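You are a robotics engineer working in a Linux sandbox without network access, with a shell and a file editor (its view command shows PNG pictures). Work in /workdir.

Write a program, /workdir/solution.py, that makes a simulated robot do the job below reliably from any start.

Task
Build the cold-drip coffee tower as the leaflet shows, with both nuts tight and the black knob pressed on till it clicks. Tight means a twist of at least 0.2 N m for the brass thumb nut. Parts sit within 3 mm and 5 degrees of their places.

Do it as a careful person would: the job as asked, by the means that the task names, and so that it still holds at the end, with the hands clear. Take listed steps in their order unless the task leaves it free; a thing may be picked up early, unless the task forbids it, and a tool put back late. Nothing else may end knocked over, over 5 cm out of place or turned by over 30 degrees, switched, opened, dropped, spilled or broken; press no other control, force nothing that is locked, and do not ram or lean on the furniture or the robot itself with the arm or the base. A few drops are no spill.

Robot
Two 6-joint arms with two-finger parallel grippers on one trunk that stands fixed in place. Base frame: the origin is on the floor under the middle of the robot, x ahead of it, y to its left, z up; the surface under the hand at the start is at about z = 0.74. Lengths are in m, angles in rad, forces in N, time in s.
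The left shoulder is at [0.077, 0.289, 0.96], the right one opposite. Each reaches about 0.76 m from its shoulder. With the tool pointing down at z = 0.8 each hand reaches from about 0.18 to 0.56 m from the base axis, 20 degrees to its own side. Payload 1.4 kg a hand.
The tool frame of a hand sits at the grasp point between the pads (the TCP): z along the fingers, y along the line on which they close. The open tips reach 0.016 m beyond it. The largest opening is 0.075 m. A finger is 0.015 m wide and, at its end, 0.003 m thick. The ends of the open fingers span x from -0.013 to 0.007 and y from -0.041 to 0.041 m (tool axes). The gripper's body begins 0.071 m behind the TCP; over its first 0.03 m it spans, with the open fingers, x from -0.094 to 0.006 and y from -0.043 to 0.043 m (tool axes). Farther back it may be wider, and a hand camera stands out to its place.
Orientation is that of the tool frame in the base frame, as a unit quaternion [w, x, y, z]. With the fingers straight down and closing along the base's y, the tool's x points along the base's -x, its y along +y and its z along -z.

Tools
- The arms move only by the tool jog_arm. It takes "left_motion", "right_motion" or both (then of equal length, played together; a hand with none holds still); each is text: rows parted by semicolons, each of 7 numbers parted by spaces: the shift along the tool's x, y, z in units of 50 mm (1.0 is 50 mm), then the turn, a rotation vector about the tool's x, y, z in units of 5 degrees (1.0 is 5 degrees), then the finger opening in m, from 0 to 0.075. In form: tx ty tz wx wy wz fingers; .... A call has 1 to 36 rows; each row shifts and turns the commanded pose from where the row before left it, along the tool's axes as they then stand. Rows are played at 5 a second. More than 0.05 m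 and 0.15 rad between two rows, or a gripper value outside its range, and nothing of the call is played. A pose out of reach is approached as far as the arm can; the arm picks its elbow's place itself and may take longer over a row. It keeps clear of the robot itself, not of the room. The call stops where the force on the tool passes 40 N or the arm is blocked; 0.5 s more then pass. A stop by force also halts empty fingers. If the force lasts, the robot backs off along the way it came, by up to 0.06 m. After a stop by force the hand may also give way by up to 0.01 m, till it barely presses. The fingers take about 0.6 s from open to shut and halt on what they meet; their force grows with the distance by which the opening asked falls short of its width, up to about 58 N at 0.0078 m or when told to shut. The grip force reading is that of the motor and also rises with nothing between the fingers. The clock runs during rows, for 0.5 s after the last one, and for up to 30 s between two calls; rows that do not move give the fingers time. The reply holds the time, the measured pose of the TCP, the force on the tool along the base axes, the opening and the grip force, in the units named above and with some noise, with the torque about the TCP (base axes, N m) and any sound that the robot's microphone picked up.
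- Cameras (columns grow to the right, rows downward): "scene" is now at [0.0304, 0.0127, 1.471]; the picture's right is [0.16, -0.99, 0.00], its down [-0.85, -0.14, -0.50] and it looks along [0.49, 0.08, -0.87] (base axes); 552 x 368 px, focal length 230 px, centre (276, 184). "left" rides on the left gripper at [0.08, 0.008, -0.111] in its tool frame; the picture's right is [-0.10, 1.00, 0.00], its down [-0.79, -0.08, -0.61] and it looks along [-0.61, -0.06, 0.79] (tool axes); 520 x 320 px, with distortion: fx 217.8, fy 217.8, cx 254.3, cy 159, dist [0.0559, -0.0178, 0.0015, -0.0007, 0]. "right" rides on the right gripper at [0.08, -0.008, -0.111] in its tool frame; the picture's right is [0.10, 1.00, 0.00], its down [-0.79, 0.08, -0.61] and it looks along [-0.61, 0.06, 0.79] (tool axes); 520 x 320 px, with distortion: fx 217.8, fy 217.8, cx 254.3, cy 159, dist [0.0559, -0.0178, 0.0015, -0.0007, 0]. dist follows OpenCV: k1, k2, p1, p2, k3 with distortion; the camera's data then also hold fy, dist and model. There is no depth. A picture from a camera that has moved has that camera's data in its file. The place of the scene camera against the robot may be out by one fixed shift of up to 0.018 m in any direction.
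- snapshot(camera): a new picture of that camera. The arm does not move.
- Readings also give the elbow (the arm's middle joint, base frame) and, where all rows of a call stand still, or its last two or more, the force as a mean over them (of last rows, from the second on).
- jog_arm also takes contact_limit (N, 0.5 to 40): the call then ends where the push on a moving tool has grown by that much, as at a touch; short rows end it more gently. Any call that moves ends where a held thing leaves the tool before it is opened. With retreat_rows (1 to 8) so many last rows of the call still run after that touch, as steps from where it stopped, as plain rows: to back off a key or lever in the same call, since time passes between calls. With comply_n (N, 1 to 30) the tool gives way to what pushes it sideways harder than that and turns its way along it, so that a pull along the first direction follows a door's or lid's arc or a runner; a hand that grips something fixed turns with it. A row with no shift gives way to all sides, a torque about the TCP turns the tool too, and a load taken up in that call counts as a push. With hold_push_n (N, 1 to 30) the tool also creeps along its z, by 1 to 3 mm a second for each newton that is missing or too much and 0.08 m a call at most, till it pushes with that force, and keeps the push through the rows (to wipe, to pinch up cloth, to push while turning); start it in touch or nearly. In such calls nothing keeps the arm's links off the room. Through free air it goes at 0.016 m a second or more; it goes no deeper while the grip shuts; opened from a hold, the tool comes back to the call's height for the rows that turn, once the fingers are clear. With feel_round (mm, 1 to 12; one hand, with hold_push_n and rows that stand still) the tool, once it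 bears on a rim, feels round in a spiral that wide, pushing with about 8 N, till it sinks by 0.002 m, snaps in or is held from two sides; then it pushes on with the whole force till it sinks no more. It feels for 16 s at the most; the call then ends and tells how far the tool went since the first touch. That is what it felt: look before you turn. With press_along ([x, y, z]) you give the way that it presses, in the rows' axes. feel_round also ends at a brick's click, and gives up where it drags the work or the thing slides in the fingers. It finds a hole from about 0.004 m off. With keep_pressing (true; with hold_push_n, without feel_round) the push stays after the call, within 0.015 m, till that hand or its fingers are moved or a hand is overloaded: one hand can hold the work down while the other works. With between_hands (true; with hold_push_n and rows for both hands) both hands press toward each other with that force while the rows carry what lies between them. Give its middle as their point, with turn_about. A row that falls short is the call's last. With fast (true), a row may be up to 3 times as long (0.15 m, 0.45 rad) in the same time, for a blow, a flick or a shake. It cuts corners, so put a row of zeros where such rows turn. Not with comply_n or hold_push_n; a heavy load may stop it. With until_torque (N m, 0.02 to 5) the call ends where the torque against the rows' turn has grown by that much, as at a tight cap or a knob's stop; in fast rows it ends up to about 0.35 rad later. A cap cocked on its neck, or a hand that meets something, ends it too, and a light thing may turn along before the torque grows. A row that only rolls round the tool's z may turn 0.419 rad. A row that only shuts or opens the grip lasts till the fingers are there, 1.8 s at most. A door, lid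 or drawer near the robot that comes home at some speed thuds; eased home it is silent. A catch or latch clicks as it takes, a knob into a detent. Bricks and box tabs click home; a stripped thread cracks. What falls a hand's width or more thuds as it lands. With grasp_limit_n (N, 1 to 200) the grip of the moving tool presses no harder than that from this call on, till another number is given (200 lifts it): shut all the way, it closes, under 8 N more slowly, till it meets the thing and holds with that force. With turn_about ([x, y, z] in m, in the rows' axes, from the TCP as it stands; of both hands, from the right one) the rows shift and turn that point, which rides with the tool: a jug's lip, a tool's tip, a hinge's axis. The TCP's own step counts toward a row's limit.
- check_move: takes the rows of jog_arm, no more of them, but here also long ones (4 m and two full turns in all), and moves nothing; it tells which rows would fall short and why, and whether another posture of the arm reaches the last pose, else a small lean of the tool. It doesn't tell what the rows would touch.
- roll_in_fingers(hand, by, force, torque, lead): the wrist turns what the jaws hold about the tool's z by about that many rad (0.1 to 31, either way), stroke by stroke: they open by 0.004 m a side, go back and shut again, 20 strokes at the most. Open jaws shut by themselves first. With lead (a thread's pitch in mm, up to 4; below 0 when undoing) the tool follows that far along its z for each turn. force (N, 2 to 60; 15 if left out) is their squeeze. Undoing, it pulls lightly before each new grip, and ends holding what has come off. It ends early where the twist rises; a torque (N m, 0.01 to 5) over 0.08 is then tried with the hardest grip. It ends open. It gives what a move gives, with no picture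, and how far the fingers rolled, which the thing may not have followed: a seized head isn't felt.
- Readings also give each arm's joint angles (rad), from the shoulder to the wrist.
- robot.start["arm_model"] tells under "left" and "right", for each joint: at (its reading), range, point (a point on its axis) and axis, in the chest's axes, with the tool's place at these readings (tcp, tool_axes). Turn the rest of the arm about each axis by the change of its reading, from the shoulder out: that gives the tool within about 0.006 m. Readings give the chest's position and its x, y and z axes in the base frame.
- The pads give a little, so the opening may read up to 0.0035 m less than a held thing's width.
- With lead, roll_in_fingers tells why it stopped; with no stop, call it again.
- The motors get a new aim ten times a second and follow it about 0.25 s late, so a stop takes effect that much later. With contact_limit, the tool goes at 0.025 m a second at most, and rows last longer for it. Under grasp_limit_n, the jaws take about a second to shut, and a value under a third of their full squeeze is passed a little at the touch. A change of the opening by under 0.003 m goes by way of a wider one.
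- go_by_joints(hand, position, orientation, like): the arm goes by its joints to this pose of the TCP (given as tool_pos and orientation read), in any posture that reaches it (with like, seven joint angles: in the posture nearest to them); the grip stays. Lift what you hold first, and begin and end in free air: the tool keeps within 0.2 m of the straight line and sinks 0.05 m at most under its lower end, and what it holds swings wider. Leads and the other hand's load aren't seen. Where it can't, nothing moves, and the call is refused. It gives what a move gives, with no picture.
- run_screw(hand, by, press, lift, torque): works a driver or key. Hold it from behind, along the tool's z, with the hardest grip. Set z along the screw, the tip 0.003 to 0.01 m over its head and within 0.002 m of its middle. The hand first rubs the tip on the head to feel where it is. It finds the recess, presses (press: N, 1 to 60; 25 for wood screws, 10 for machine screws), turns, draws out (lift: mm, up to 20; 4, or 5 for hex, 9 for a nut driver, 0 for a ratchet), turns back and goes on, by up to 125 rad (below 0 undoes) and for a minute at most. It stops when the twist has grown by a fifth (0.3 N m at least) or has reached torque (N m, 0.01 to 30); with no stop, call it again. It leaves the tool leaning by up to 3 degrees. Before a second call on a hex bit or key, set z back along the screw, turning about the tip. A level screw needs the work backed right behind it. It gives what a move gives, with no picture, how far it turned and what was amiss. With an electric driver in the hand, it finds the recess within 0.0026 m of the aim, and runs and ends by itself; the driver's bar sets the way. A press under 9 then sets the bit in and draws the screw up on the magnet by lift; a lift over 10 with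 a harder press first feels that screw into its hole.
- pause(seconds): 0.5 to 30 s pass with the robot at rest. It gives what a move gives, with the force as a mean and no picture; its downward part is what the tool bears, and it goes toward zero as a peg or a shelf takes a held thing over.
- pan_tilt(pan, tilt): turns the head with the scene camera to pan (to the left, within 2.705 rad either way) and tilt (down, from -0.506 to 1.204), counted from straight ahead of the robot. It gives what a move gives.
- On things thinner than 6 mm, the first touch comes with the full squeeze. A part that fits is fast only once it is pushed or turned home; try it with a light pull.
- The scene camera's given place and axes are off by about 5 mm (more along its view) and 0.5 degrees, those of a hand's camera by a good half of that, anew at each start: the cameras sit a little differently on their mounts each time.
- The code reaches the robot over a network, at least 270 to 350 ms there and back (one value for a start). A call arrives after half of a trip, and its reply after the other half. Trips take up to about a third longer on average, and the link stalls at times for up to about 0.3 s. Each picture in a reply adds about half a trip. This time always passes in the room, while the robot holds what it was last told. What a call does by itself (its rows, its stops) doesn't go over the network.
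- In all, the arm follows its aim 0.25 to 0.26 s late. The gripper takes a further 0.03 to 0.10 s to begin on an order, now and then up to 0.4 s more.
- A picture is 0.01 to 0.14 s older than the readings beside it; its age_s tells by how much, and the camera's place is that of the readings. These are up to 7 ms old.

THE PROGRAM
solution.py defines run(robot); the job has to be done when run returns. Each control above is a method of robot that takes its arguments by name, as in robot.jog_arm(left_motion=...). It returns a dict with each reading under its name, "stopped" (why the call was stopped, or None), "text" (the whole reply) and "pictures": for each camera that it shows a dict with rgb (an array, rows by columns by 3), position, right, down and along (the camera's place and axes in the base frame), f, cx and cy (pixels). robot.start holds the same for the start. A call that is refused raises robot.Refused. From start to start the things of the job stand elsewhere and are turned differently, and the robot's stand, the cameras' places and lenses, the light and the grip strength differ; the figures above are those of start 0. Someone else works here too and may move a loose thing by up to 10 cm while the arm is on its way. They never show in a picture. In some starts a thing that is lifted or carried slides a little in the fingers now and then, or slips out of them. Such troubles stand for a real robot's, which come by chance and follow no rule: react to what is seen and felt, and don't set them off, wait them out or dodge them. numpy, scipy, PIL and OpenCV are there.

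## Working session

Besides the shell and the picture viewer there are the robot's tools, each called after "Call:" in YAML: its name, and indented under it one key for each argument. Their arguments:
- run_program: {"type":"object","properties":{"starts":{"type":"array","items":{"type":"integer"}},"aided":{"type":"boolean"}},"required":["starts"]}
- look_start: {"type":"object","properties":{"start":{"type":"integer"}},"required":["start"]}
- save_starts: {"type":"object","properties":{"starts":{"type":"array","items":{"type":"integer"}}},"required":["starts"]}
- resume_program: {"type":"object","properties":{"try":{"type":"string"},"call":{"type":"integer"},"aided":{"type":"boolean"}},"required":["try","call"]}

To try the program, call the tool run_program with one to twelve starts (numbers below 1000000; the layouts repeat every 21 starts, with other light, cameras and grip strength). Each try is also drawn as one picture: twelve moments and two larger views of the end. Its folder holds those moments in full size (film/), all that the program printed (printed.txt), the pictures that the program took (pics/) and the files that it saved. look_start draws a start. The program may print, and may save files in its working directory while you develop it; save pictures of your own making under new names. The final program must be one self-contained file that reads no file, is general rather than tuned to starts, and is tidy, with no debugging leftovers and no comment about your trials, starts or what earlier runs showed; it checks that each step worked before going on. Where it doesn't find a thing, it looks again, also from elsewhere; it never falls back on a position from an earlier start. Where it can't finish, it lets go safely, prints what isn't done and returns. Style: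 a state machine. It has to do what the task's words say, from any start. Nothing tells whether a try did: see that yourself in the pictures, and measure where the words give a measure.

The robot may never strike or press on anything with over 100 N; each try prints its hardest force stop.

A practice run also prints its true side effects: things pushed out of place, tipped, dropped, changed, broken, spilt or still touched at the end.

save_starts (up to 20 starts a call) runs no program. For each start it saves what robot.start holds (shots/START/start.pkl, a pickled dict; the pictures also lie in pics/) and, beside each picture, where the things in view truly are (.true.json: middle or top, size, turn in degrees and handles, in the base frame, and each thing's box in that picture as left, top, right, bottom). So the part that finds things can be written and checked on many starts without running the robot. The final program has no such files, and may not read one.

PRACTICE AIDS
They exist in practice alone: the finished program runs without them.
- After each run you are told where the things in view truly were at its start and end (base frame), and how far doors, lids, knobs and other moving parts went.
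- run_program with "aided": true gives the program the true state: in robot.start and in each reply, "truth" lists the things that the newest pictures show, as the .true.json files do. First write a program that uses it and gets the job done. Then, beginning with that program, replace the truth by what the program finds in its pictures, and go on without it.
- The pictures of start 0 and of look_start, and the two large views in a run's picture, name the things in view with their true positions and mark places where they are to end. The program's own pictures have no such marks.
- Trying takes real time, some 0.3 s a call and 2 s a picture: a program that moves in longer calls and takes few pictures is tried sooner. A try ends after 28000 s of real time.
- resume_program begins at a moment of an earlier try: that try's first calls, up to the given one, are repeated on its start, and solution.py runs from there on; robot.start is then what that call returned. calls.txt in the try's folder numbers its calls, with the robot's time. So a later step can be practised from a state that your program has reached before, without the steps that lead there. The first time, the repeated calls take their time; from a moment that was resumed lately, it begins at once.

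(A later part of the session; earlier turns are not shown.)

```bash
        if len(parts) < sum(other.kind == job.kind and not other.done for other in self.jobs) and (not parts or self.setbacks < 2):
            self.setbacks += 1
            return self.survey
        self.plan = best_plan(self.world, job, self.seat(job), parts, self.failed) if self.base.known else None
        if self.plan is None:
            self.setbacks += 2
            return self.survey
        note("PLAN", self.job.name, self.plan.hand, round(self.plan.pitch / DEG), self.plan.take_cost, self.plan.cost, round(self.plan.take_yaw / DEG), round(self.plan.leave_yaw / DEG), round(self.plan.sweep / DEG))
        self.park(self.helper)
        return self.approach

    # -- states: taking a part to its seat

    def approach(self):
        """Looks at the part from well above, then from just over it."""
        arm, eyes, body = self.arm, self.eyes, self.body
        self.go(arm, lookout(self.world, arm.hand, self.taking(self.clearing() + 0.004)))
        arm.anchor()
        arm.fingers(self.job.grip.opening)
        eyes.moved = []
        eyes.look(arm.hand, "scene")
        if not eyes.moved and not eyes.amiss(body):
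            self.go(arm, self.taking(self.clearing() + 0.004))
            eyes.look(arm.hand)
        note("approach", eyes.fit(body))
        if eyes.moved:
            return self.choose
        if eyes.amiss(body) and (body.parent is None or eyes.fit(body) < 0.25):
            body.known, body.decoys = False, body.decoys[-1:] + [self.point]
            raise Trouble(f"the {body.kind} is not where it was")
        return self.grasp

    def grasp(self):
        """Takes the part and lifts it, a little away from the wall if it stands by it."""
        table, pose = self.world.table, self.world.pose(self.body)
        if pose.p[2] < TABLE_Z + 0.003 and not lying(pose):
            self.plan.origin = standing(*pose.p[:2], pose.yaw)
        self.close_in()
        away = max(radius_of(self.body) + 0.005 - table.wall_gap(self.point), 0) * self.body.round
        self.arm.glide(self.arm.tool.shifted(self.job.grip.lift * UP - min(away, 0.005) * table.pose.R[:, 1]))
        return self.carry

    def carry(self):
        """Brings the part near its seat, looks how it lies in the fingers, and takes it over the seat."""
        arm, hover = self.arm, self.job.clear + HOVER
        self.suit()
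        rest = self.go(arm, self.carrying(hover), short_of=0.012)
        self.watch(*rest[::len(rest.p) // 3 + 1])
        self.world.loosen(self.body, SLIDE)
        self.look()
        note("carry", self.eyes.fit(self.body), self.offset() / MM, self.body.pose.p / MM, self.world.pose(self.body).tilt / DEG)
        self.suit()
        if way(arm.tool, self.carrying(hover)) > 0.008:
            self.go(arm, self.carrying(hover))
            self.world.loosen(self.body, SLIDE)
        self.entered, self.pecks = False, 0
        return self.align

    def align(self):
        """Sets the wrist so that a dip of the shoulder alone takes the part through the mouth of its seat."""
        arm, job = self.arm, self.job
        for _ in range(2):
            arm.glide(self.carrying(job.entry + 0.005), pace=0.004)
            self.look()
            if way(arm.tool, self.carrying(self.offset()[2])) < 0.007 and norm(self.offset()[:2]) < 0.003:
                break
            self.suit()
        aside = turn(2, 2.4 * self.pecks)[:, 0] * 0.0008 * max(self.pecks - 1, 0) ** 0.6
        for _ in range(8):
            swing = None if self.body.round else wrap(self.seat().yaw - self.world.pose(self.body).yaw, np.pi)
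            steps = arm.trim(self.point, job.entry * UP - self.offset() + aside, swing)
            dip = jacobian(arm.hand, arm.q, self.point)[2, 1]
            height = -steps[1] * dip
            note("align", self.eyes.fit(self.body), self.offset() / MM, self.world.pose(self.body).tilt / DEG, steps / MM,
                 self.world.doubt(self.body, self.base, self.point) / MM)
            steps[1] = 0 if 0.002 < height < 0.008 else (0.004 - height) / dip
            steps[abs(steps) < [0, 0, 0, 0.0025, 0.0028, 0.006]] = 0
            if not steps.any():
                break
            arm.drive([arm.q + steps])
        return self.enter

    def enter(self):
        """Dips the part into the mouth of its seat; where it lands on the rim instead, it is aimed anew."""
        arm, job = self.arm, self.job
        dip = jacobian(arm.hand, arm.q, self.point)[2, 1]
        step = (job.entry - 0.004 - self.offset()[2]) / dip * np.eye(6)[1]
        arm.press(arm.q + np.outer(np.arange(1, 6) / 5, step), self.point, [0, 0, 0], rest=1)
        note("enter", self.offset() / MM - [0, 0, job.entry / MM], arm.reading("wrist_force"))
        depth = max(job.entry - 0.008, 0)
        for force in (1.5, 3.0):
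            if self.offset()[2] < depth + job.grip.drop + 0.0015 and (depth or force > 2):
                break
            arm.press(arm.line(self.carrying(depth), pace=0.003), self.point, -force * UP)
            note("press", self.offset() / MM - [0, 0, job.entry / MM], arm.reading("wrist_force"))
        self.touched()
        self.entered = self.offset()[2] < max(job.entry - (0.005 if job.entry > 0.015 else 0.0025), job.grip.drop + 0.0015)
        if not self.entered:
            return self.peck
        if not job.fast:
            return self.thread if job.kind == "nut" else self.click
        return self.lower if depth else self.centre

    def peck(self):
        """Lifts the part off the rim for another try, now and then seen from another side."""
        self.pecks += 1
        if self.pecks > 6:
            raise Trouble(f"the {self.job.name} does not go in")
        self.arm.glide(self.arm.tool.shifted(max(self.job.entry + 0.005 - self.offset()[2], 0.005) * UP))
        self.entered = False
        if self.pecks % 2 == 0:
            self.watch(elsewhere=True)
            self.touched()
        return self.align

    def lower(self):
        """Lets the part down to its seat, stirring it where it catches; a short way down a rod it may slide alone."""
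        arm = self.arm
        arm.press(arm.line(self.carrying(0.006), self.carrying(0.002), pace=0.007), self.point, [0, 0, 0], rest=2)
        note("lower", self.offset() / MM, arm.reading("wrist_force"))
        for force in (2.0, 3.0, 4.5):
            goal = self.carrying(max(self.offset()[2] - 0.006, 0))
            stir = 0.0015 * turn(2, np.arange(1, 17) * np.pi / 4)[..., 0] if force > 2 else np.zeros((2, 3))
            arm.press(arm.readings(goal.shifted(stir)), self.point, -force * UP)
            note("lower2", self.offset() / MM, arm.reading("wrist_force"))
            if self.offset()[2] < 0.002:
                return self.centre
            self.touched()
        self.look()
        return self.release if self.offset()[2] < min(0.015, self.job.entry - 0.01) else self.peck

    def centre(self):
        """Brings a part that has play in its seat to the middle of it."""
        if self.job.play:
            self.look()
            for _ in range(5):
                miss = -self.offset() * [1, 1, 0]
                note("centre", self.offset() / MM)
                if norm(miss) < 0.0008:
                    break
                self.arm.drive([self.arm.q + self.arm.trim(self.point, miss + max(0.0005 - self.offset()[2], 0) * UP)])
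        return self.release

    def release(self):
        """Opens the fingers as far as there is room, and lifts them off the part."""
        arm, grip = self.arm, self.job.grip
        arm.fingers(self.widest(arm.tool))
        note("release", arm.opening / MM, arm.width / MM)
        if arm.held:
            self.hand_over(0)
        riders = [job.body for job in self.loose_jobs() if job.grip.tips and job.host == self.job.name]
        rise = max(clearing_height(body, self.world.pose(body), arm.tool) for body in [self.body] + riders)
        arm.glide(arm.tool.shifted(rise * UP), pace=0.004)
        if grip.width > 0.04 and Room(self.world, arm.hand, [self.body]).gap(stack([arm.tool]), arm.shape())[0] < 0.008:
            arm.fingers(0.02)
        self.touched()
        return self.check

    def check(self):
        """Looks whether the part sits at its place."""
        body, job, eyes = self.body, self.job, self.eyes
        self.look()
        if job.spot:
            return self.choose
        for other in [job] + self.loose_jobs():
            if eyes.amiss(other.body):
                eyes.refit(other.body)
        note("CHECK", job.name, eyes.fit(body), (body.pose.p - job.place) / MM, body.pose.tilt / DEG, eyes.fit(*self.world.family(self.base)))
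        if (eyes.amiss(body) and eyes.fit(body) < 0.25) if body.lost_at is None else (eyes.fit(body) or 0) < 0.45:
            body.known, job.body, body.lost_at = False, None, self.point + job.clear * UP
            raise Trouble(f"the {job.name} is not at its place")
        job.doubtful = not self.seated()
        if not job.fast or job.doubtful and self.setbacks < 3:
            raise Trouble(f"the {job.name} does not sit right")
        job.done, job.plan, body.built, self.setbacks = True, self.plan, True, 0
        middle = body.pose.outward(height_of(body) / 2 * UP[None])[0] - job.place
        share = 1 if job in self.loose_jobs() else 0.3
        self.world.put(body, self.base, Pose(job.place + share * middle * [1, 1, 0], turn(2, body.pose.yaw)),
                       spread(6e-4, 3e-4, 2e-3, 4e-3))
        return self.choose

    # -- states: the nuts and the knob

    def swing(self):
        """The hand's angle about the nut's rod, from the middle of its sweep."""
        return wrap((self.arm.tool @ self.plan.hold.inverse()).yaw - self.plan.leave_yaw)

    def on_arc(self, angles):
        """Joint readings around the nut; the fingers reach deeper down it while it is still high."""
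        frame = Pose(self.seat().p + max(self.offset()[2] - 0.0025, 0.001) * UP)
        return self.arm.readings(self.plan.tool(frame, self.plan.leave_yaw + angles))

    def arc(self, end, pace=0.11):
        """Joint readings that swing the hand about the nut's rod to this angle, starting and ending gently."""
        angles = np.linspace(self.swing(), end, 40)
        steps = np.maximum(abs(np.diff(self.on_arc(angles), axis=0)).max(1), 0.8 * abs(np.diff(angles)))
        rows = np.arange(int(steps.sum() / pace) + 3) + 0.5
        shares = np.cumsum(np.minimum(np.minimum(rows, rows[::-1]), 2.5))
        return self.on_arc(np.interp(shares / shares[-1] * steps.sum(), np.r_[0, np.cumsum(steps)], angles))

    def thread(self):
        """Lets the nut down to the start of the thread."""
        arm = self.arm
        arm.press(arm.line(self.carrying(self.offset()[2] - 0.002), pace=0.003), self.point, -2 * UP)
        self.look()
        height = self.offset()[2]
        note("thread", self.offset() / MM, self.plan.sweep / DEG)
        if height > THREAD_LENGTH + 0.004:
            return self.peck
        arm.fingers(NUT_SPAN)
        self.hand_over(height)
        self.world.put(self.body, self.base, Pose(self.job.place + height * UP), spread(3e-4, 0.002, 0.01, 1e-3))
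        self.strokes = 0
        return self.wind

    def look_at_nut(self):
        self.touched()
        self.world.loosen(self.body, spread(2e-4, 6e-4, 0.004, 0))
        self.look()
        note("LOOK", self.strokes, self.eyes.fit(self.body), self.offset() / MM, self.world.pose(self.base).p[:2] / MM, self.world.pose(self.base).yaw / DEG)

    def wind(self):
        """One stroke with a light grip: back with the fingers open, then on with the nut until it resists."""
        arm, body, sweep = self.arm, self.body, self.plan.sweep
        arm.drive(self.arc(sweep, pace=0.13), NUT_SPAN)
        if self.strokes % 3 == 0 or self.offset()[2] < 0.002:
            self.look_at_nut()
        height, self.strokes = self.offset()[2], self.strokes + 1
        if self.strokes * sweep > 45:
            raise Trouble("the nut does not go down")
        options = {"until_torque": 0.1} if height < 0.0012 else {}
        free = arm.press(self.arc(-sweep, pace=0.08 if options else 0.11), self.point, -1.5 * UP * (height > 0.006), rest=1,
                         opening=0, grasp_limit_n=8, **options)
        note("stroke", free, arm.reading("torque")[2] * 100, self.swing() / DEG, arm.width / MM)
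        if abs(arm.width - self.job.grip.width) > 0.005:
            raise Trouble("the fingers missed the nut")
        body.pose = body.pose.shifted(-min(THREAD_LEAD * (sweep - self.swing()) / (2 * np.pi), max(height, 0)) * UP)
        return self.wind if free and (height > 0.0012 or self.strokes % 4) else self.tighten

    def tighten(self):
        """Turns the nut on with a firm grip and a set torque, a little at a time, until it stalls."""
        arm, sweep, stalls = self.arm, self.plan.sweep, 0
        arm.fingers(NUT_SPAN)
        arm.anchor()
        arm.drive(self.arc(min(0.5, sweep)))
        self.look_at_nut()
        arm.fingers(0, 45)
        while stalls < 3 and self.swing() > -min(0.5, sweep):
            before = self.swing()
            ahead = np.diff(self.on_arc(before + np.array([0.05, -0.05])), axis=0)[0]
            load = arm.load(self.point, -3 * UP, -NUT_TWIST * UP)
            arm.play([arm.friction.aim(arm.q, np.sign(ahead) * (abs(ahead) > 0.01)) + load] * 2)
            stalls += before - self.swing() < 0.012
            note("TW", self.swing() / DEG, arm.reading("torque") * 100, arm.reading("wrist_force"), ((arm.tool @ self.plan.hold.inverse()).p - self.seat().p) / MM, arm.width / MM)
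            if abs(arm.width - self.job.grip.width) > 0.005:
                raise Trouble("the fingers missed the nut")
        arm.fingers(NUT_SPAN)
        self.look_at_nut()
        self.job.fast = stalls == 3
        return self.release if self.job.fast else self.wind

    def click(self):
        """Presses the knob on, harder and harder, until it clicks."""
        arm = self.arm
        path, arm.heard = arm.line(self.carrying(0.002), pace=0.003), ""
        for force in (3, 6, 10, 14, 19, 24, 29):
            arm.play([arm.friction.aim(path[-1]) + arm.load(self.point, -force * UP)] * 3)
            note("CLICK", force, self.offset() / MM, arm.reading("wrist_force"))
            self.job.fast = "click" in arm.heard
            if self.job.fast:
                break
        arm.play([arm.friction.aim(arm.q)] * 2)
        self.touched()
        return self.release if self.job.fast else self.peck

    # -- states: after a setback, and at the end

    def recover(self):
        """Finds out what the hands still hold, and goes on from there."""
        for arm in self.arms.values():
            arm.anchor()
        if self.plan is None:
            return self.choose
        arm, body, job = self.arm, self.body, self.job
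        if self.blocked:
            self.world.loosen(self.base, spread(0.004, 0, 0, 0.04))
            self.look()
        over_seat = self.entered or norm(self.offset()[:2]) < 0.008
        if arm.held and arm.gripping:
            self.world.loosen(body, 3 * SLIDE)
            if over_seat and self.offset()[2] < job.clear + 0.004:
                arm.glide(arm.tool.shifted((job.clear + 0.01 - self.offset()[2]) * UP))
            return self.put_down if self.blocked or self.failed.count(self.plan) > 1 or self.setbacks >= PATIENCE else self.carry
        if arm.held:
            body.lost_at = self.point
            if over_seat:
                self.hand_over(np.clip(self.offset()[2], 0, THREAD_LENGTH) * (job.kind == "nut"))
            else:
                self.world.put(body, None, self.world.pose(body), IN_HAND)
                body.known = False
        elif arm.gripping:
            arm.fingers(job.grip.opening if job.grip.inside else min(arm.width + 0.008, OPEN))
        return self.revisit if job.body and self.setbacks < PATIENCE else self.choose

    def revisit(self):
        """Comes back to a part that is on the tower but not yet as it should be."""
        arm, job = self.arm, self.job
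        self.plan.take_yaw, self.strokes = self.plan.leave_yaw, 0
        self.go(arm, self.taking(self.clearing() + 0.004))
        self.watch()
        self.touched()
        self.world.loosen(self.body, spread(0.002, 0.003, 0.05, 0))
        self.look()
        note("revisit", self.eyes.fit(self.body), self.offset() / MM, self.body.pose.tilt / DEG)
        if job.spot or self.eyes.amiss(self.body) or self.seated() and (not job.play or norm(self.offset()[:2]) < 0.0014):
            return self.check
        if job.kind == "nut":
            arm.fingers(NUT_SPAN)
            arm.glide(self.taking())
            return self.wind
        level = job.fast and self.level()
        arm.fingers(self.widest(self.taking()))
        self.close_in()
        job.body, self.entered = None, level
        return self.centre if level and job.play else self.peck

    def put_down(self):
        """Sets the held part on a free spot, so that it can be taken another way."""
        plan, yaw = self.plan, (self.arm.tool @ self.plan.hold.inverse()).yaw
        take = Take(self.body, plan.hand, plan.pitch, plan.hold, np.array([yaw]), np.zeros(1))
        options = aside_plans(self.world, self.body, [take], plan.origin)
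        if not options:
            raise Trouble(f"there is no room to put the {self.body.kind} down")
        tried = [other.job.spot.p for other in self.failed if other.job.spot]
        self.plan = min(options, key=lambda option: option.cost + 10 * sum(norm(option.job.spot.p - p) < 0.02 for p in tried))
        self.plan.origin = plan.origin
        self.park(self.helper)
        return self.carry

    def let_go(self):
        """Lowers whatever a hand still holds until it bears on something, and leaves it there."""
        for arm in self.arms.values():
            if arm.gripping:
                arm.anchor()
                down = arm.tool.shifted(min(TABLE_Z + 0.016 - arm.tool.p[2], 0) * UP)
                if arm.held:
                    arm.play(arm.aims(arm.line(down, pace=0.005))[0], contact_limit=5)
                    self.world.put(arm.held, None, self.world.pose(arm.held), IN_HAND)
                arm.fingers(0.004 if arm.opening > arm.width else min(arm.width + 0.012, OPEN))
        return self.withdraw

    def withdraw(self):
        """Takes both hands clear and has a last look at the tower."""
        for arm in self.arms.values():
            self.park(arm)
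        self.eyes.look("scene", *SIDE)
        return self.report

    def report(self):
        undone = [job.name for job in self.jobs if not job.done or job.doubtful or norm((job.body.pose.p - job.place)[:2]) > 0.003]
        note("FINAL", *[(job.name, job.body.pose.p[:2] / MM) for job in self.loose_jobs()])
        if undone:
            print("Not done: " + ", ".join(undone))
        elif self.eyes.amiss(*self.world.family(self.base)):
            print("All parts were seated, but the last pictures do not show the tower as it should be.")
        else:
            print("The tower is built, both nuts are tight and the knob has clicked.")


def run(robot):
    builder = Builder(robot)
    state = builder.survey
    while state:
        state = builder.step(state)
E
cd /workdir/dev; python3 build.py && python3 -c "import S"; python3 - <<'E'
import sys;sys.path.insert(0,'/workdir/dev')
import pickle,S,t3,os
print([f for f in os.listdir('/workdir/tmp') if f.startswith('w') and f.endswith('pkl')])
w=pickle.load(open('/workdir/tmp/w3.pkl','rb'));print(type(w),[(b.kind,bool(b.known)) for b in w.bodies][-3:], w.bodies[-1].pose.p, w.arms['left'].q)
E
```

```text
['w10.pkl', 'w11.pkl', 'w12.pkl', 'w0.pkl', 'w16.pkl', 'w15.pkl', 'w8.pkl', 'w18.pkl', 'w17.pkl', 'w7.pkl', 'w4.pkl', 'w13.pkl', 'w19.pkl', 'w14.pkl', 'w9.pkl', 'w1.pkl', 'w6.pkl', 'w3.pkl', 'w2.pkl', 'w5.pkl']
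<class 'S.World'> [('pillar', True), ('pillar', True), ('needle', True)] [0.06 0.   0.04] [-0.06  0.01  1.37  1.4   1.45 -0.29]
```

```bash
cd /workdir; ls; wc -l src/*.py; ls dev tmp | head -100
```

```text
dev
pics
runs
shots
solution.py
src
start0
tmp
   209 src/a_math.py
   198 src/b_shapes.py
   100 src/c_parts.py
   118 src/d_view.py
   365 src/e_world.py
   254 src/f_find.py
   212 src/g_room.py
   206 src/h_arm.py
   352 src/i_plan.py
    92 src/j_eyes.py
   635 src/k_build.py
  2741 total
dev:
S.py
an1.py
an2.py
an3.py
an4.py
an5.py
an6.py
an7.py
an8.py
ba.py
ba2.py
bod1.pkl
build.py
cams0.pkl
cams1.pkl
col.py
crop.py
data.py
e1.py
e2.py
e3.py
e4.py
e5.py
fing.py
fr.py
geo.py
harness.py
kin.py
leaf.py
lg.py
mk.sh
ov0.py
plot.py
poses.pkl
rodcrop.py
rp.py
shapes0.py
show.py
shp.py
shp2.py
st.py
t1.py
t10.py
t11.py
t12.py
t13.py
t14.py
t15.py
t16.py
t17.py
t18.py
t19.py
t2.py
t20.py
t21.py
t22.py
t23.py
t24.py
t25.py
t26.py
t27.py
t3.py
t4.py
t5.py
t6.py
t7.py
t8.py
t9.py
tm.py
top.py
tri.py
viz.py
why.py
wr.py
x.py
xlib.py

tmp:
a.png
b.png
c.png
e1.py
e2.py
ed1.py
kin0.py
o1.txt
o2.txt
s0.png
s1.png
s10.png
s11.png
scan.pkl
src_ctx6
src_ctx7
v0.pkl
v12.pkl
v15.pkl
v18.pkl
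v3.pkl
```

```bash
cd /workdir; cat src/k_build.py
```

```text
# ---------------------------------------------------------------- the state machine

def tool_at(x, y, z, yaw, pitch):
    return Pose((x, y, z), aim(yaw * DEG, pitch * DEG))


PARKED = {"left": tool_at(0.28, 0.3, 1.09, -5, 20), "right": tool_at(0.3, -0.42, 1.07, 5, 20)}
SURVEY = [{"left": tool_at(0.36, 0.31, 1.1, -15, 25), "right": tool_at(0.36, -0.26, 1.1, 25, 25)},
          {"left": tool_at(0.24, 0.26, 1.0, -10, 0), "right": tool_at(0.24, -0.1, 1.0, 15, 0)},
          {"left": tool_at(0.32, 0.27, 1.02, -50, 15), "right": tool_at(0.32, -0.12, 1.02, 50, 15)}]
PATIENCE = 8
THREAD_LEAD, THREAD_LENGTH, NUT_TWIST = 1.25 * MM, 0.008, 0.4


class Builder:
    """Each state is a method that returns the next state."""

    def __init__(self, robot):
        self.robot, self.world = robot, World(robot.start)
        self.arms = {hand: Arm(robot, self.world, hand) for hand in SIDE}
        self.eyes, self.jobs, self.plan = Eyes(robot, self.world), leaflet_jobs(), None
        self.failed, self.setbacks, self.surveys, self.pecks, self.strokes = [], 0, 0, 0, 0
        self.blocked = self.entered = False
        world = self.world
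        for kind in PROBES:
            for _ in range(max(1, sum(job.kind == kind for job in self.jobs))):
                world.add(kind)
        self.base, rack = world.of_kind("base")[0], world.of_kind("rack")[0]
        for pillar, (x, y) in zip(world.of_kind("pillar"), PEGS):
            world.put(pillar, rack, Pose(np.array([x, y, RACK_TOP]) * MM), spread(4e-4, 1e-4, 4e-3, 1e-3))
        world.put(world.of_kind("needle")[0], rack, IN_SOCKET, spread(4e-4, 1e-4, 8e-3, 1e-3))

    def step(self, state):
        try:
            return state()
        except (Trouble, self.robot.Refused, ValueError) as trouble:
            print(f"Setback in state {state.__name__}: {trouble}")
            note("SETBACK", state.__name__, trouble)
            self.setbacks, self.blocked = self.setbacks + 1, isinstance(trouble, Blocked)
            self.failed += [self.plan] if self.plan else []
            last_steps = {self.let_go: self.withdraw, self.withdraw: self.report}
            return last_steps.get(state, self.recover if self.setbacks < PATIENCE + 3 else self.let_go)

    # -- who and where

    @property
    def job(self):
        return self.plan.job

    @property
    def body(self):
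        return self.plan.body

    @property
    def arm(self):
        return self.arms[self.plan.hand]

    @property
    def helper(self):
        return self.arms[OTHER[self.plan.hand]]

    @property
    def point(self):
        return self.world.pose(self.body).p

    def seat(self, job=None):
        """Where a job's part belongs: as near to its place on the base as the part that hosts it allows."""
        job = job or self.job
        if job.spot:
            return job.spot
        seat = self.world.pose(self.base) @ Pose(job.place)
        for host in [other.body for other in self.jobs if other.name == job.host and other.body]:
            astray = (self.world.pose(host).p - seat.p) * [1, 1, 0]
            seat = seat.shifted(unit(astray) * max(norm(astray) - job.play, 0))
        return seat

    def offset(self):
        """The part's place against its seat."""
        return self.point - self.seat().p

    def level(self):
        tipped = np.sin(self.body.pose.tilt) * max(radius_of(self.body), height_of(self.body) / 2)
        return self.offset()[2] < 0.0025 and tipped < 0.003

    def seated(self):
        return self.job.fast and self.level() and norm(self.offset()[:2]) < 0.0026

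    def loose_jobs(self):
        """The finished jobs whose parts a touch can shift."""
        return [job for job in self.jobs if job.done and (job.play or job.kind in ("needle", "lid", "knob"))]

    def strayed(self):
        """A finished job whose part is off the tower's axis and can still be reached."""
        for job in self.loose_jobs():
            if job.play and job.visits < 2 and norm(job.body.pose.p[:2]) > (0.0018 if job.grip.pads else 0.0022):
                plan, world = job.plan, self.world
                room = Room(world, plan.hand, [other.body for other in self.loose_jobs()], alone=True)
                tools = plan.tool(Pose(world.pose(job.body).p), np.array([plan.leave_yaw]))
                covered = job.kind == "filter" and any(other.done for other in self.jobs if other.kind == "dish")
                stages = [(Hand(world, plan.hand, job.grip.width + 0.004), steps_up(0.03), True)]
                if not covered and np.isfinite(column_costs(room, tools, stages)[0]):
                    return job
        return None

    def taking(self, height=0.0):
        """The tool's pose at this height above its hold on the part."""
        return self.plan.tool(stance(self.world.pose(self.body)), self.plan.take_yaw).shifted(height * UP)

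    def clearing(self):
        return clearing_height(self.body, self.world.pose(self.body), self.taking())

    def carrying(self, height):
        """The tool's pose that holds the part upright at this height above its seat."""
        seat, held = self.seat(), self.body.pose
        R = turn(2, self.plan.leave_yaw) @ self.plan.hold.R
        R = rot(self.plan.righting * np.cross(R @ held.R[:, 2], seat.R[:, 2])) @ R
        if not self.body.round:
            R = turn(2, wrap(seat.yaw - Pose(R=R @ held.R).yaw, np.pi)) @ R
        return Pose(seat.p + height * seat.R[:, 2] - R @ held.p, R)

    def suit(self):
        """Suits the tool's heading and lean at the seat to how the part has come to lie in the fingers."""
        plan, seat, options = self.plan, self.seat(), [(1e3, 0, self.plan.leave_yaw)]
        yaws = np.array([plan.leave_yaw])
        if self.body.round and not plan.sweep:
            yaws = seat.yaw + 3 * DEG * (round((plan.leave_yaw - seat.yaw) / (3 * DEG)) + np.arange(-4, 5))
        for plan.righting in (1, 0.5, 0):
            tool = self.carrying(0)
            take = Take(self.body, plan.hand, plan.pitch, Pose(seat.p, turn(2, plan.leave_yaw)).inverse() @ tool, None, None)
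            costs = leave_costs(self.world, take, self.job, seat, yaws) + 10 * (yaws - plan.leave_yaw) ** 2
            options += [(cost + ((tool @ self.body.pose).tilt / DEG) ** 2, plan.righting, yaw) for cost, yaw in zip(costs, yaws)]
            if costs.min() < 1:
                break
        _, plan.righting, plan.leave_yaw = min(options)
        note("suit", min(options)[0], plan.righting, plan.leave_yaw / DEG)

    # -- small moves

    def go(self, arm, goal, short_of=0.0):
        """Travels to a pose; the other arm makes way if it has to."""
        other = self.arms[OTHER[arm.hand]]
        rest = arm.travel(goal, short_of) or other.travel(PARKED[other.hand]) and arm.travel(goal, short_of)
        if rest is None:
            raise Trouble(f"no clear route for the {arm.hand} arm")
        return rest

    def park(self, arm):
        if way(arm.tool, PARKED[arm.hand]) > 0.03:
            self.go(arm, PARKED[arm.hand])

    def look(self):
        self.eyes.look(self.helper.hand, self.arm.hand)

    def touched(self):
        """Allows for the tower and the held part having been shifted by a touch."""
        if not self.job.spot:
            self.world.loosen(self.base, spread(0.0014, 0, 0, 0.012))
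            for job in self.loose_jobs():
                self.world.loosen(job.body, spread(0.0007, 0, 0, 0))
        if self.arm.held:
            self.world.loosen(self.body, SLIDE)

    def watch(self, *ways, elsewhere=False):
        """Sends the other hand's camera to where it sees the seat, clear of the work there."""
        job, plan, seat = self.job, self.plan, self.seat()
        mouth = seat.p + UP * (job.entry + np.linspace(-0.02, 0.03, 11))[:, None]
        ways = [plan.tool(Pose(seat.p + height * UP), plan.leave_yaw) for height in (job.entry, 0)] + [*ways]
        if plan.sweep:
            ways += list(plan.tool(Pose(seat.p), plan.leave_yaw + plan.sweep * np.linspace(-1, 1, 6)))
        if self.helper.opening < OPEN and way(self.helper.tool, PARKED[self.helper.hand]) < 0.03:
            self.helper.fingers(OPEN)
        for pose in watching_poses(self.world, self.helper.hand, mouth, ways, elsewhere)[:9:4]:
            if self.helper.visit(pose):
                break

    def close_in(self):
        """Comes down on the part from just above it and grips it."""
        arm, grip, body = self.arm, self.job.grip, self.body
        arm.glide(self.taking(self.clearing() - 0.005), self.taking(0.0015), pace=0.005)
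        for _ in range(5):
            miss = self.taking().p - arm.tool.p
            note("grasp miss", miss / MM)
            if norm(miss[:2]) < 0.0015 and abs(miss[2]) < 0.001:
                break
            arm.drive([arm.q + arm.trim(arm.tool.p, miss)])
        arm.fingers(grip.shut, grip.force)
        note("width", arm.width / MM, arm.reading("grasp_force"))
        if abs(arm.width - grip.width) > 0.005:
            raise Trouble(f"the fingers did not close on the {body.kind}")
        held = arm.tool.inverse() @ self.world.pose(body)
        held.p[1] = 0
        self.world.put(body, arm.hand, held, IN_HAND)
        arm.friction.forget(0.005)
        self.entered, self.pecks, body.lost_at = False, 0, None

    def widest(self, tool):
        """How far the fingers can open around the part at this pose, and above it, without meeting anything else."""
        grip, room = self.job.grip, Room(self.world, self.arm.hand, [self.body] + [job.body for job in self.loose_jobs()])
        if grip.inside:
            return grip.opening

        def gap(opening):
            return room.gap(tool.shifted(np.outer(steps_up(0.03), UP)), Hand(self.world, room.hand, opening), True).min()

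        least = min(gap(grip.release) - 0.3 * MM, 2 * MM)
        return next((opening for opening in np.arange(grip.opening, grip.release, -0.002) if gap(opening) > least), grip.release)

    def hand_over(self, height):
        """From now on the part belongs to the tower or the table, at this height above its seat."""
        body, job = self.body, self.job
        parent, astray = None if job.spot else self.base, self.offset() * [1, 1, 0]
        pose = Pose(self.seat().p + unit(astray) * min(norm(astray), 0.003) + height * UP, turn(2, self.world.pose(body).yaw))
        sigma = spread(0.002, 2e-4, 1e-3, 0.01) if job.spot else spread(0.0015, 0.002, 0.04, 0.01)
        self.world.put(body, parent, self.world.pose(parent).inverse() @ pose, sigma)
        self.arm.friction.forget(0.005)
        job.body = body

    # -- states: finding and choosing

    def survey(self):
        """Seeks the parts whose place is unknown, from several places, and from others each time."""
        eyes, world, views, seen = self.eyes, self.world, [], {}
        sought, first = [body for body in world.bodies if not body.known], not self.base.known
        for arm in self.arms.values():
            arm.anchor()
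            if not first:
                self.park(arm)
                arm.fingers(OPEN)
        for poses in SURVEY:
            for hand, arm in self.arms.items():
                arm.visit(poses[hand].shifted(world.rng.uniform(-0.06, 0.06, 3) * [1, 1, 0] * bool(self.surveys)))
            new = [eyes.picture(camera) for camera in ([*SIDE] if views else ["scene", *SIDE])]
            if first and not views:
                eyes.seek(new[:1], first)
            eyes.study(new)
            views += new
            for body in sought:
                seen[body] = seen.get(body, []) + eyes.seen.get(body, [])
        for body in sought:
            body.known = body.known and fit_of(seen[body]) >= 0.5
        eyes.seek(views, first)
        self.surveys += 1
        return self.choose

    def choose(self):
        """Plans the next step of the leaflet, unless a part that is already on needs to be set right."""
        self.plan = None
        if self.setbacks >= PATIENCE:
            return self.let_go
        job = self.strayed()
        if job:
            note("STRAYED", job.name, job.body.pose.p / MM)
            job.done, job.body.built, job.visits, self.plan = False, False, job.visits + 1, job.plan
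            self.park(self.helper)
            return self.revisit
        job = next((job for job in self.jobs if not job.done), None)
        if job is None:
            return self.withdraw
        parts = [body for body in self.world.present() if body.kind == job.kind and not body.built]
        if len(parts) < sum(other.kind == job.kind and not other.done for other in self.jobs) and (not parts or self.setbacks < 2):
            self.setbacks += 1
            return self.survey
        self.plan = best_plan(self.world, job, self.seat(job), parts, self.failed) if self.base.known else None
        if self.plan is None:
            self.setbacks += 2
            return self.survey
        note("PLAN", self.job.name, self.plan.hand, round(self.plan.pitch / DEG), self.plan.take_cost, self.plan.cost, round(self.plan.take_yaw / DEG), round(self.plan.leave_yaw / DEG), round(self.plan.sweep / DEG))
        self.park(self.helper)
        return self.approach

    # -- states: taking a part to its seat

    def approach(self):
        """Looks at the part from well above, then from just over it."""
        arm, eyes, body = self.arm, self.eyes, self.body
        self.go(arm, lookout(self.world, arm.hand, self.taking(self.clearing() + 0.004)))
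        arm.anchor()
        arm.fingers(self.job.grip.opening)
        eyes.moved = []
        eyes.look(arm.hand, "scene")
        if not eyes.moved and not eyes.amiss(body):
            self.go(arm, self.taking(self.clearing() + 0.004))
            eyes.look(arm.hand)
        note("approach", eyes.fit(body))
        if eyes.moved:
            return self.choose
        if eyes.amiss(body) and (body.parent is None or eyes.fit(body) < 0.25):
            body.known, body.decoys = False, body.decoys[-1:] + [self.point]
            raise Trouble(f"the {body.kind} is not where it was")
        return self.grasp

    def grasp(self):
        """Takes the part and lifts it, a little away from the wall if it stands by it."""
        table, pose = self.world.table, self.world.pose(self.body)
        if pose.p[2] < TABLE_Z + 0.003 and not lying(pose):
            self.plan.origin = standing(*pose.p[:2], pose.yaw)
        self.close_in()
        away = max(radius_of(self.body) + 0.005 - table.wall_gap(self.point), 0) * self.body.round
        self.arm.glide(self.arm.tool.shifted(self.job.grip.lift * UP - min(away, 0.005) * table.pose.R[:, 1]))
        return self.carry

    def carry(self):
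        """Brings the part near its seat, looks how it lies in the fingers, and takes it over the seat."""
        arm, hover = self.arm, self.job.clear + HOVER
        self.suit()
        rest = self.go(arm, self.carrying(hover), short_of=0.012)
        self.watch(*rest[::len(rest.p) // 3 + 1])
        self.world.loosen(self.body, SLIDE)
        self.look()
        note("carry", self.eyes.fit(self.body), self.offset() / MM, self.body.pose.p / MM, self.world.pose(self.body).tilt / DEG)
< truncated lines 313-345 >
...is aimed anew."""
        arm, job = self.arm, self.job
        dip = jacobian(arm.hand, arm.q, self.point)[2, 1]
        step = (job.entry - 0.004 - self.offset()[2]) / dip * np.eye(6)[1]
        arm.press(arm.q + np.outer(np.arange(1, 6) / 5, step), self.point, [0, 0, 0], rest=1)
        note("enter", self.offset() / MM - [0, 0, job.entry / MM], arm.reading("wrist_force"))
        depth = max(job.entry - 0.008, 0)
        for force in (1.5, 3.0):
            if self.offset()[2] < depth + job.grip.drop + 0.0015 and (depth or force > 2):
                break
            arm.press(arm.line(self.carrying(depth), pace=0.003), self.point, -force * UP)
            note("press", self.offset() / MM - [0, 0, job.entry / MM], arm.reading("wrist_force"))
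        self.touched()
        self.entered = self.offset()[2] < max(job.entry - (0.005 if job.entry > 0.015 else 0.0025), job.grip.drop + 0.0015)
        if not self.entered:
            return self.peck
        if not job.fast:
            return self.thread if job.kind == "nut" else self.click
        return self.lower if depth else self.centre

    def peck(self):
        """Lifts the part off the rim for another try, now and then seen from another side."""
        self.pecks += 1
        if self.pecks > 6:
            raise Trouble(f"the {self.job.name} does not go in")
        self.arm.glide(self.arm.tool.shifted(max(self.job.entry + 0.005 - self.offset()[2], 0.005) * UP))
        self.entered = False
        if self.pecks % 2 == 0:
            self.watch(elsewhere=True)
            self.touched()
        return self.align

    def lower(self):
        """Lets the part down to its seat, stirring it where it catches; a short way down a rod it may slide alone."""
        arm = self.arm
        arm.press(arm.line(self.carrying(0.006), self.carrying(0.002), pace=0.007), self.point, [0, 0, 0], rest=2)
        note("lower", self.offset() / MM, arm.reading("wrist_force"))
        for force in (2.0, 3.0, 4.5):
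            goal = self.carrying(max(self.offset()[2] - 0.006, 0))
            stir = 0.0015 * turn(2, np.arange(1, 17) * np.pi / 4)[..., 0] if force > 2 else np.zeros((2, 3))
            arm.press(arm.readings(goal.shifted(stir)), self.point, -force * UP)
            note("lower2", self.offset() / MM, arm.reading("wrist_force"))
            if self.offset()[2] < 0.002:
                return self.centre
            self.touched()
        self.look()
        return self.release if self.offset()[2] < min(0.015, self.job.entry - 0.01) else self.peck

    def centre(self):
        """Brings a part that has play in its seat to the middle of it."""
        if self.job.play:
            self.look()
            for _ in range(5):
                miss = -self.offset() * [1, 1, 0]
                note("centre", self.offset() / MM)
                if norm(miss) < 0.0008:
                    break
                self.arm.drive([self.arm.q + self.arm.trim(self.point, miss + max(0.0005 - self.offset()[2], 0) * UP)])
        return self.release

    def release(self):
        """Opens the fingers as far as there is room, and lifts them off the part."""
        arm, grip = self.arm, self.job.grip
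        arm.fingers(self.widest(arm.tool))
        note("release", arm.opening / MM, arm.width / MM)
        if arm.held:
            self.hand_over(0)
        riders = [job.body for job in self.loose_jobs() if job.grip.tips and job.host == self.job.name]
        rise = max(clearing_height(body, self.world.pose(body), arm.tool) for body in [self.body] + riders)
        arm.glide(arm.tool.shifted(rise * UP), pace=0.004)
        if grip.width > 0.04 and Room(self.world, arm.hand, [self.body]).gap(stack([arm.tool]), arm.shape())[0] < 0.008:
            arm.fingers(0.02)
        self.touched()
        return self.check

    def check(self):
        """Looks whether the part sits at its place."""
        body, job, eyes = self.body, self.job, self.eyes
        self.look()
        if job.spot:
            return self.choose
        for other in [job] + self.loose_jobs():
            if eyes.amiss(other.body):
                eyes.refit(other.body)
        note("CHECK", job.name, eyes.fit(body), (body.pose.p - job.place) / MM, body.pose.tilt / DEG, eyes.fit(*self.world.family(self.base)))
        if (eyes.amiss(body) and eyes.fit(body) < 0.25) if body.lost_at is None else (eyes.fit(body) or 0) < 0.45:
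            body.known, job.body, body.lost_at = False, None, self.point + job.clear * UP
            raise Trouble(f"the {job.name} is not at its place")
        job.doubtful = not self.seated()
        if not job.fast or job.doubtful and self.setbacks < 3:
            raise Trouble(f"the {job.name} does not sit right")
        job.done, job.plan, body.built, self.setbacks = True, self.plan, True, 0
        middle = body.pose.outward(height_of(body) / 2 * UP[None])[0] - job.place
        share = 1 if job in self.loose_jobs() else 0.3
        self.world.put(body, self.base, Pose(job.place + share * middle * [1, 1, 0], turn(2, body.pose.yaw)),
                       spread(6e-4, 3e-4, 2e-3, 4e-3))
        return self.choose

    # -- states: the nuts and the knob

    def swing(self):
        """The hand's angle about the nut's rod, from the middle of its sweep."""
        return wrap((self.arm.tool @ self.plan.hold.inverse()).yaw - self.plan.leave_yaw)

    def on_arc(self, angles):
        """Joint readings around the nut; the fingers reach deeper down it while it is still high."""
        frame = Pose(self.seat().p + max(self.offset()[2] - 0.0025, 0.001) * UP)
        return self.arm.readings(self.plan.tool(frame, self.plan.leave_yaw + angles))

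    def arc(self, end, pace=0.11):
        """Joint readings that swing the hand about the nut's rod to this angle, starting and ending gently."""
        angles = np.linspace(self.swing(), end, 40)
        steps = np.maximum(abs(np.diff(self.on_arc(angles), axis=0)).max(1), 0.8 * abs(np.diff(angles)))
        rows = np.arange(int(steps.sum() / pace) + 3) + 0.5
        shares = np.cumsum(np.minimum(np.minimum(rows, rows[::-1]), 2.5))
        return self.on_arc(np.interp(shares / shares[-1] * steps.sum(), np.r_[0, np.cumsum(steps)], angles))

    def thread(self):
        """Lets the nut down to the start of the thread."""
        arm = self.arm
        arm.press(arm.line(self.carrying(self.offset()[2] - 0.002), pace=0.003), self.point, -2 * UP)
        self.look()
        height = self.offset()[2]
        note("thread", self.offset() / MM, self.plan.sweep / DEG)
        if height > THREAD_LENGTH + 0.004:
            return self.peck
        arm.fingers(NUT_SPAN)
        self.hand_over(height)
        self.world.put(self.body, self.base, Pose(self.job.place + height * UP), spread(3e-4, 0.002, 0.01, 1e-3))
        self.strokes = 0
        return self.wind

    def look_at_nut(self):
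        self.touched()
        self.world.loosen(self.body, spread(2e-4, 6e-4, 0.004, 0))
        self.look()
        note("LOOK", self.strokes, self.eyes.fit(self.body), self.offset() / MM, self.world.pose(self.base).p[:2] / MM, self.world.pose(self.base).yaw / DEG)

    def wind(self):
        """One stroke with a light grip: back with the fingers open, then on with the nut until it resists."""
        arm, body, sweep = self.arm, self.body, self.plan.sweep
        arm.drive(self.arc(sweep, pace=0.13), NUT_SPAN)
        if self.strokes % 3 == 0 or self.offset()[2] < 0.002:
            self.look_at_nut()
        height, self.strokes = self.offset()[2], self.strokes + 1
        if self.strokes * sweep > 45:
            raise Trouble("the nut does not go down")
        options = {"until_torque": 0.1} if height < 0.0012 else {}
        free = arm.press(self.arc(-sweep, pace=0.08 if options else 0.11), self.point, -1.5 * UP * (height > 0.006), rest=1,
                         opening=0, grasp_limit_n=8, **options)
        note("stroke", free, arm.reading("torque")[2] * 100, self.swing() / DEG, arm.width / MM)
        if abs(arm.width - self.job.grip.width) > 0.005:
            raise Trouble("the fingers missed the nut")
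        body.pose = body.pose.shifted(-min(THREAD_LEAD * (sweep - self.swing()) / (2 * np.pi), max(height, 0)) * UP)
        return self.wind if free and (height > 0.0012 or self.strokes % 4) else self.tighten

    def tighten(self):
        """Turns the nut on with a firm grip and a set torque, a little at a time, until it stalls."""
        arm, sweep, stalls = self.arm, self.plan.sweep, 0
        arm.fingers(NUT_SPAN)
        arm.anchor()
        arm.drive(self.arc(min(0.5, sweep)))
        self.look_at_nut()
        arm.fingers(0, 45)
        while stalls < 3 and self.swing() > -min(0.5, sweep):
            before = self.swing()
            ahead = np.diff(self.on_arc(before + np.array([0.05, -0.05])), axis=0)[0]
            load = arm.load(self.point, -3 * UP, -NUT_TWIST * UP)
            arm.play([arm.friction.aim(arm.q, np.sign(ahead) * (abs(ahead) > 0.01)) + load] * 2)
            stalls += before - self.swing() < 0.012
            note("TW", self.swing() / DEG, arm.reading("torque") * 100, arm.reading("wrist_force"), ((arm.tool @ self.plan.hold.inverse()).p - self.seat().p) / MM, arm.width / MM)
            if abs(arm.width - self.job.grip.width) > 0.005:
                raise Trouble("the fingers missed the nut")
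        arm.fingers(NUT_SPAN)
        self.look_at_nut()
        self.job.fast = stalls == 3
        return self.release if self.job.fast else self.wind

    def click(self):
        """Presses the knob on, harder and harder, until it clicks."""
        arm = self.arm
        path, arm.heard = arm.line(self.carrying(0.002), pace=0.003), ""
        for force in (3, 6, 10, 14, 19, 24, 29):
            arm.play([arm.friction.aim(path[-1]) + arm.load(self.point, -force * UP)] * 3)
            note("CLICK", force, self.offset() / MM, arm.reading("wrist_force"))
            self.job.fast = "click" in arm.heard
            if self.job.fast:
                break
        arm.play([arm.friction.aim(arm.q)] * 2)
        self.touched()
        return self.release if self.job.fast else self.peck

    # -- states: after a setback, and at the end

    def recover(self):
        """Finds out what the hands still hold, and goes on from there."""
        for arm in self.arms.values():
            arm.anchor()
        if self.plan is None:
            return self.choose
        arm, body, job = self.arm, self.body, self.job
        if self.blocked:
            self.world.loosen(self.base, spread(0.004, 0, 0, 0.04))
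            self.look()
        over_seat = self.entered or norm(self.offset()[:2]) < 0.008
        if arm.held and arm.gripping:
            self.world.loosen(body, 3 * SLIDE)
            if over_seat and self.offset()[2] < job.clear + 0.004:
                arm.glide(arm.tool.shifted((job.clear + 0.01 - self.offset()[2]) * UP))
            return self.put_down if self.blocked or self.failed.count(self.plan) > 1 or self.setbacks >= PATIENCE else self.carry
        if arm.held:
            body.lost_at = self.point
            if over_seat:
                self.hand_over(np.clip(self.offset()[2], 0, THREAD_LENGTH) * (job.kind == "nut"))
            else:
                self.world.put(body, None, self.world.pose(body), IN_HAND)
                body.known = False
        elif arm.gripping:
            arm.fingers(job.grip.opening if job.grip.inside else min(arm.width + 0.008, OPEN))
        return self.revisit if job.body and self.setbacks < PATIENCE else self.choose

    def revisit(self):
        """Comes back to a part that is on the tower but not yet as it should be."""
        arm, job = self.arm, self.job
        self.plan.take_yaw, self.strokes = self.plan.leave_yaw, 0
        self.go(arm, self.taking(self.clearing() + 0.004))
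        self.watch()
        self.touched()
        self.world.loosen(self.body, spread(0.002, 0.003, 0.05, 0))
        self.look()
        note("revisit", self.eyes.fit(self.body), self.offset() / MM, self.body.pose.tilt / DEG)
        if job.spot or self.eyes.amiss(self.body) or self.seated() and (not job.play or norm(self.offset()[:2]) < 0.0014):
            return self.check
        if job.kind == "nut":
            arm.fingers(NUT_SPAN)
            arm.glide(self.taking())
            return self.wind
        level = job.fast and self.level()
        arm.fingers(self.widest(self.taking()))
        self.close_in()
        job.body, self.entered = None, level
        return self.centre if level and job.play else self.peck

    def put_down(self):
        """Sets the held part on a free spot, so that it can be taken another way."""
        plan, yaw = self.plan, (self.arm.tool @ self.plan.hold.inverse()).yaw
        take = Take(self.body, plan.hand, plan.pitch, plan.hold, np.array([yaw]), np.zeros(1))
        options = aside_plans(self.world, self.body, [take], plan.origin)
        if not options:
            raise Trouble(f"there is no room to put the {self.body.kind} down")
        tried = [other.job.spot.p for other in self.failed if other.job.spot]
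        self.plan = min(options, key=lambda option: option.cost + 10 * sum(norm(option.job.spot.p - p) < 0.02 for p in tried))
        self.plan.origin = plan.origin
        self.park(self.helper)
        return self.carry

    def let_go(self):
        """Lowers whatever a hand still holds until it bears on something, and leaves it there."""
        for arm in self.arms.values():
            if arm.gripping:
                arm.anchor()
                down = arm.tool.shifted(min(TABLE_Z + 0.016 - arm.tool.p[2], 0) * UP)
                if arm.held:
                    arm.play(arm.aims(arm.line(down, pace=0.005))[0], contact_limit=5)
                    self.world.put(arm.held, None, self.world.pose(arm.held), IN_HAND)
                arm.fingers(0.004 if arm.opening > arm.width else min(arm.width + 0.012, OPEN))
        return self.withdraw

    def withdraw(self):
        """Takes both hands clear and has a last look at the tower."""
        for arm in self.arms.values():
            self.park(arm)
        self.eyes.look("scene", *SIDE)
        return self.report

    def report(self):
        undone = [job.name for job in self.jobs if not job.done or job.doubtful or norm((job.body.pose.p - job.place)[:2]) > 0.003]
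        note("FINAL", *[(job.name, job.body.pose.p[:2] / MM) for job in self.loose_jobs()])
        if undone:
            print("Not done: " + ", ".join(undone))
        elif self.eyes.amiss(*self.world.family(self.base)):
            print("All parts were seated, but the last pictures do not show the tower as it should be.")
        else:
            print("The tower is built, both nuts are tight and the knob has clicked.")


def run(robot):
    builder = Builder(robot)
    state = builder.survey
    while state:
        state = builder.step(state)
```

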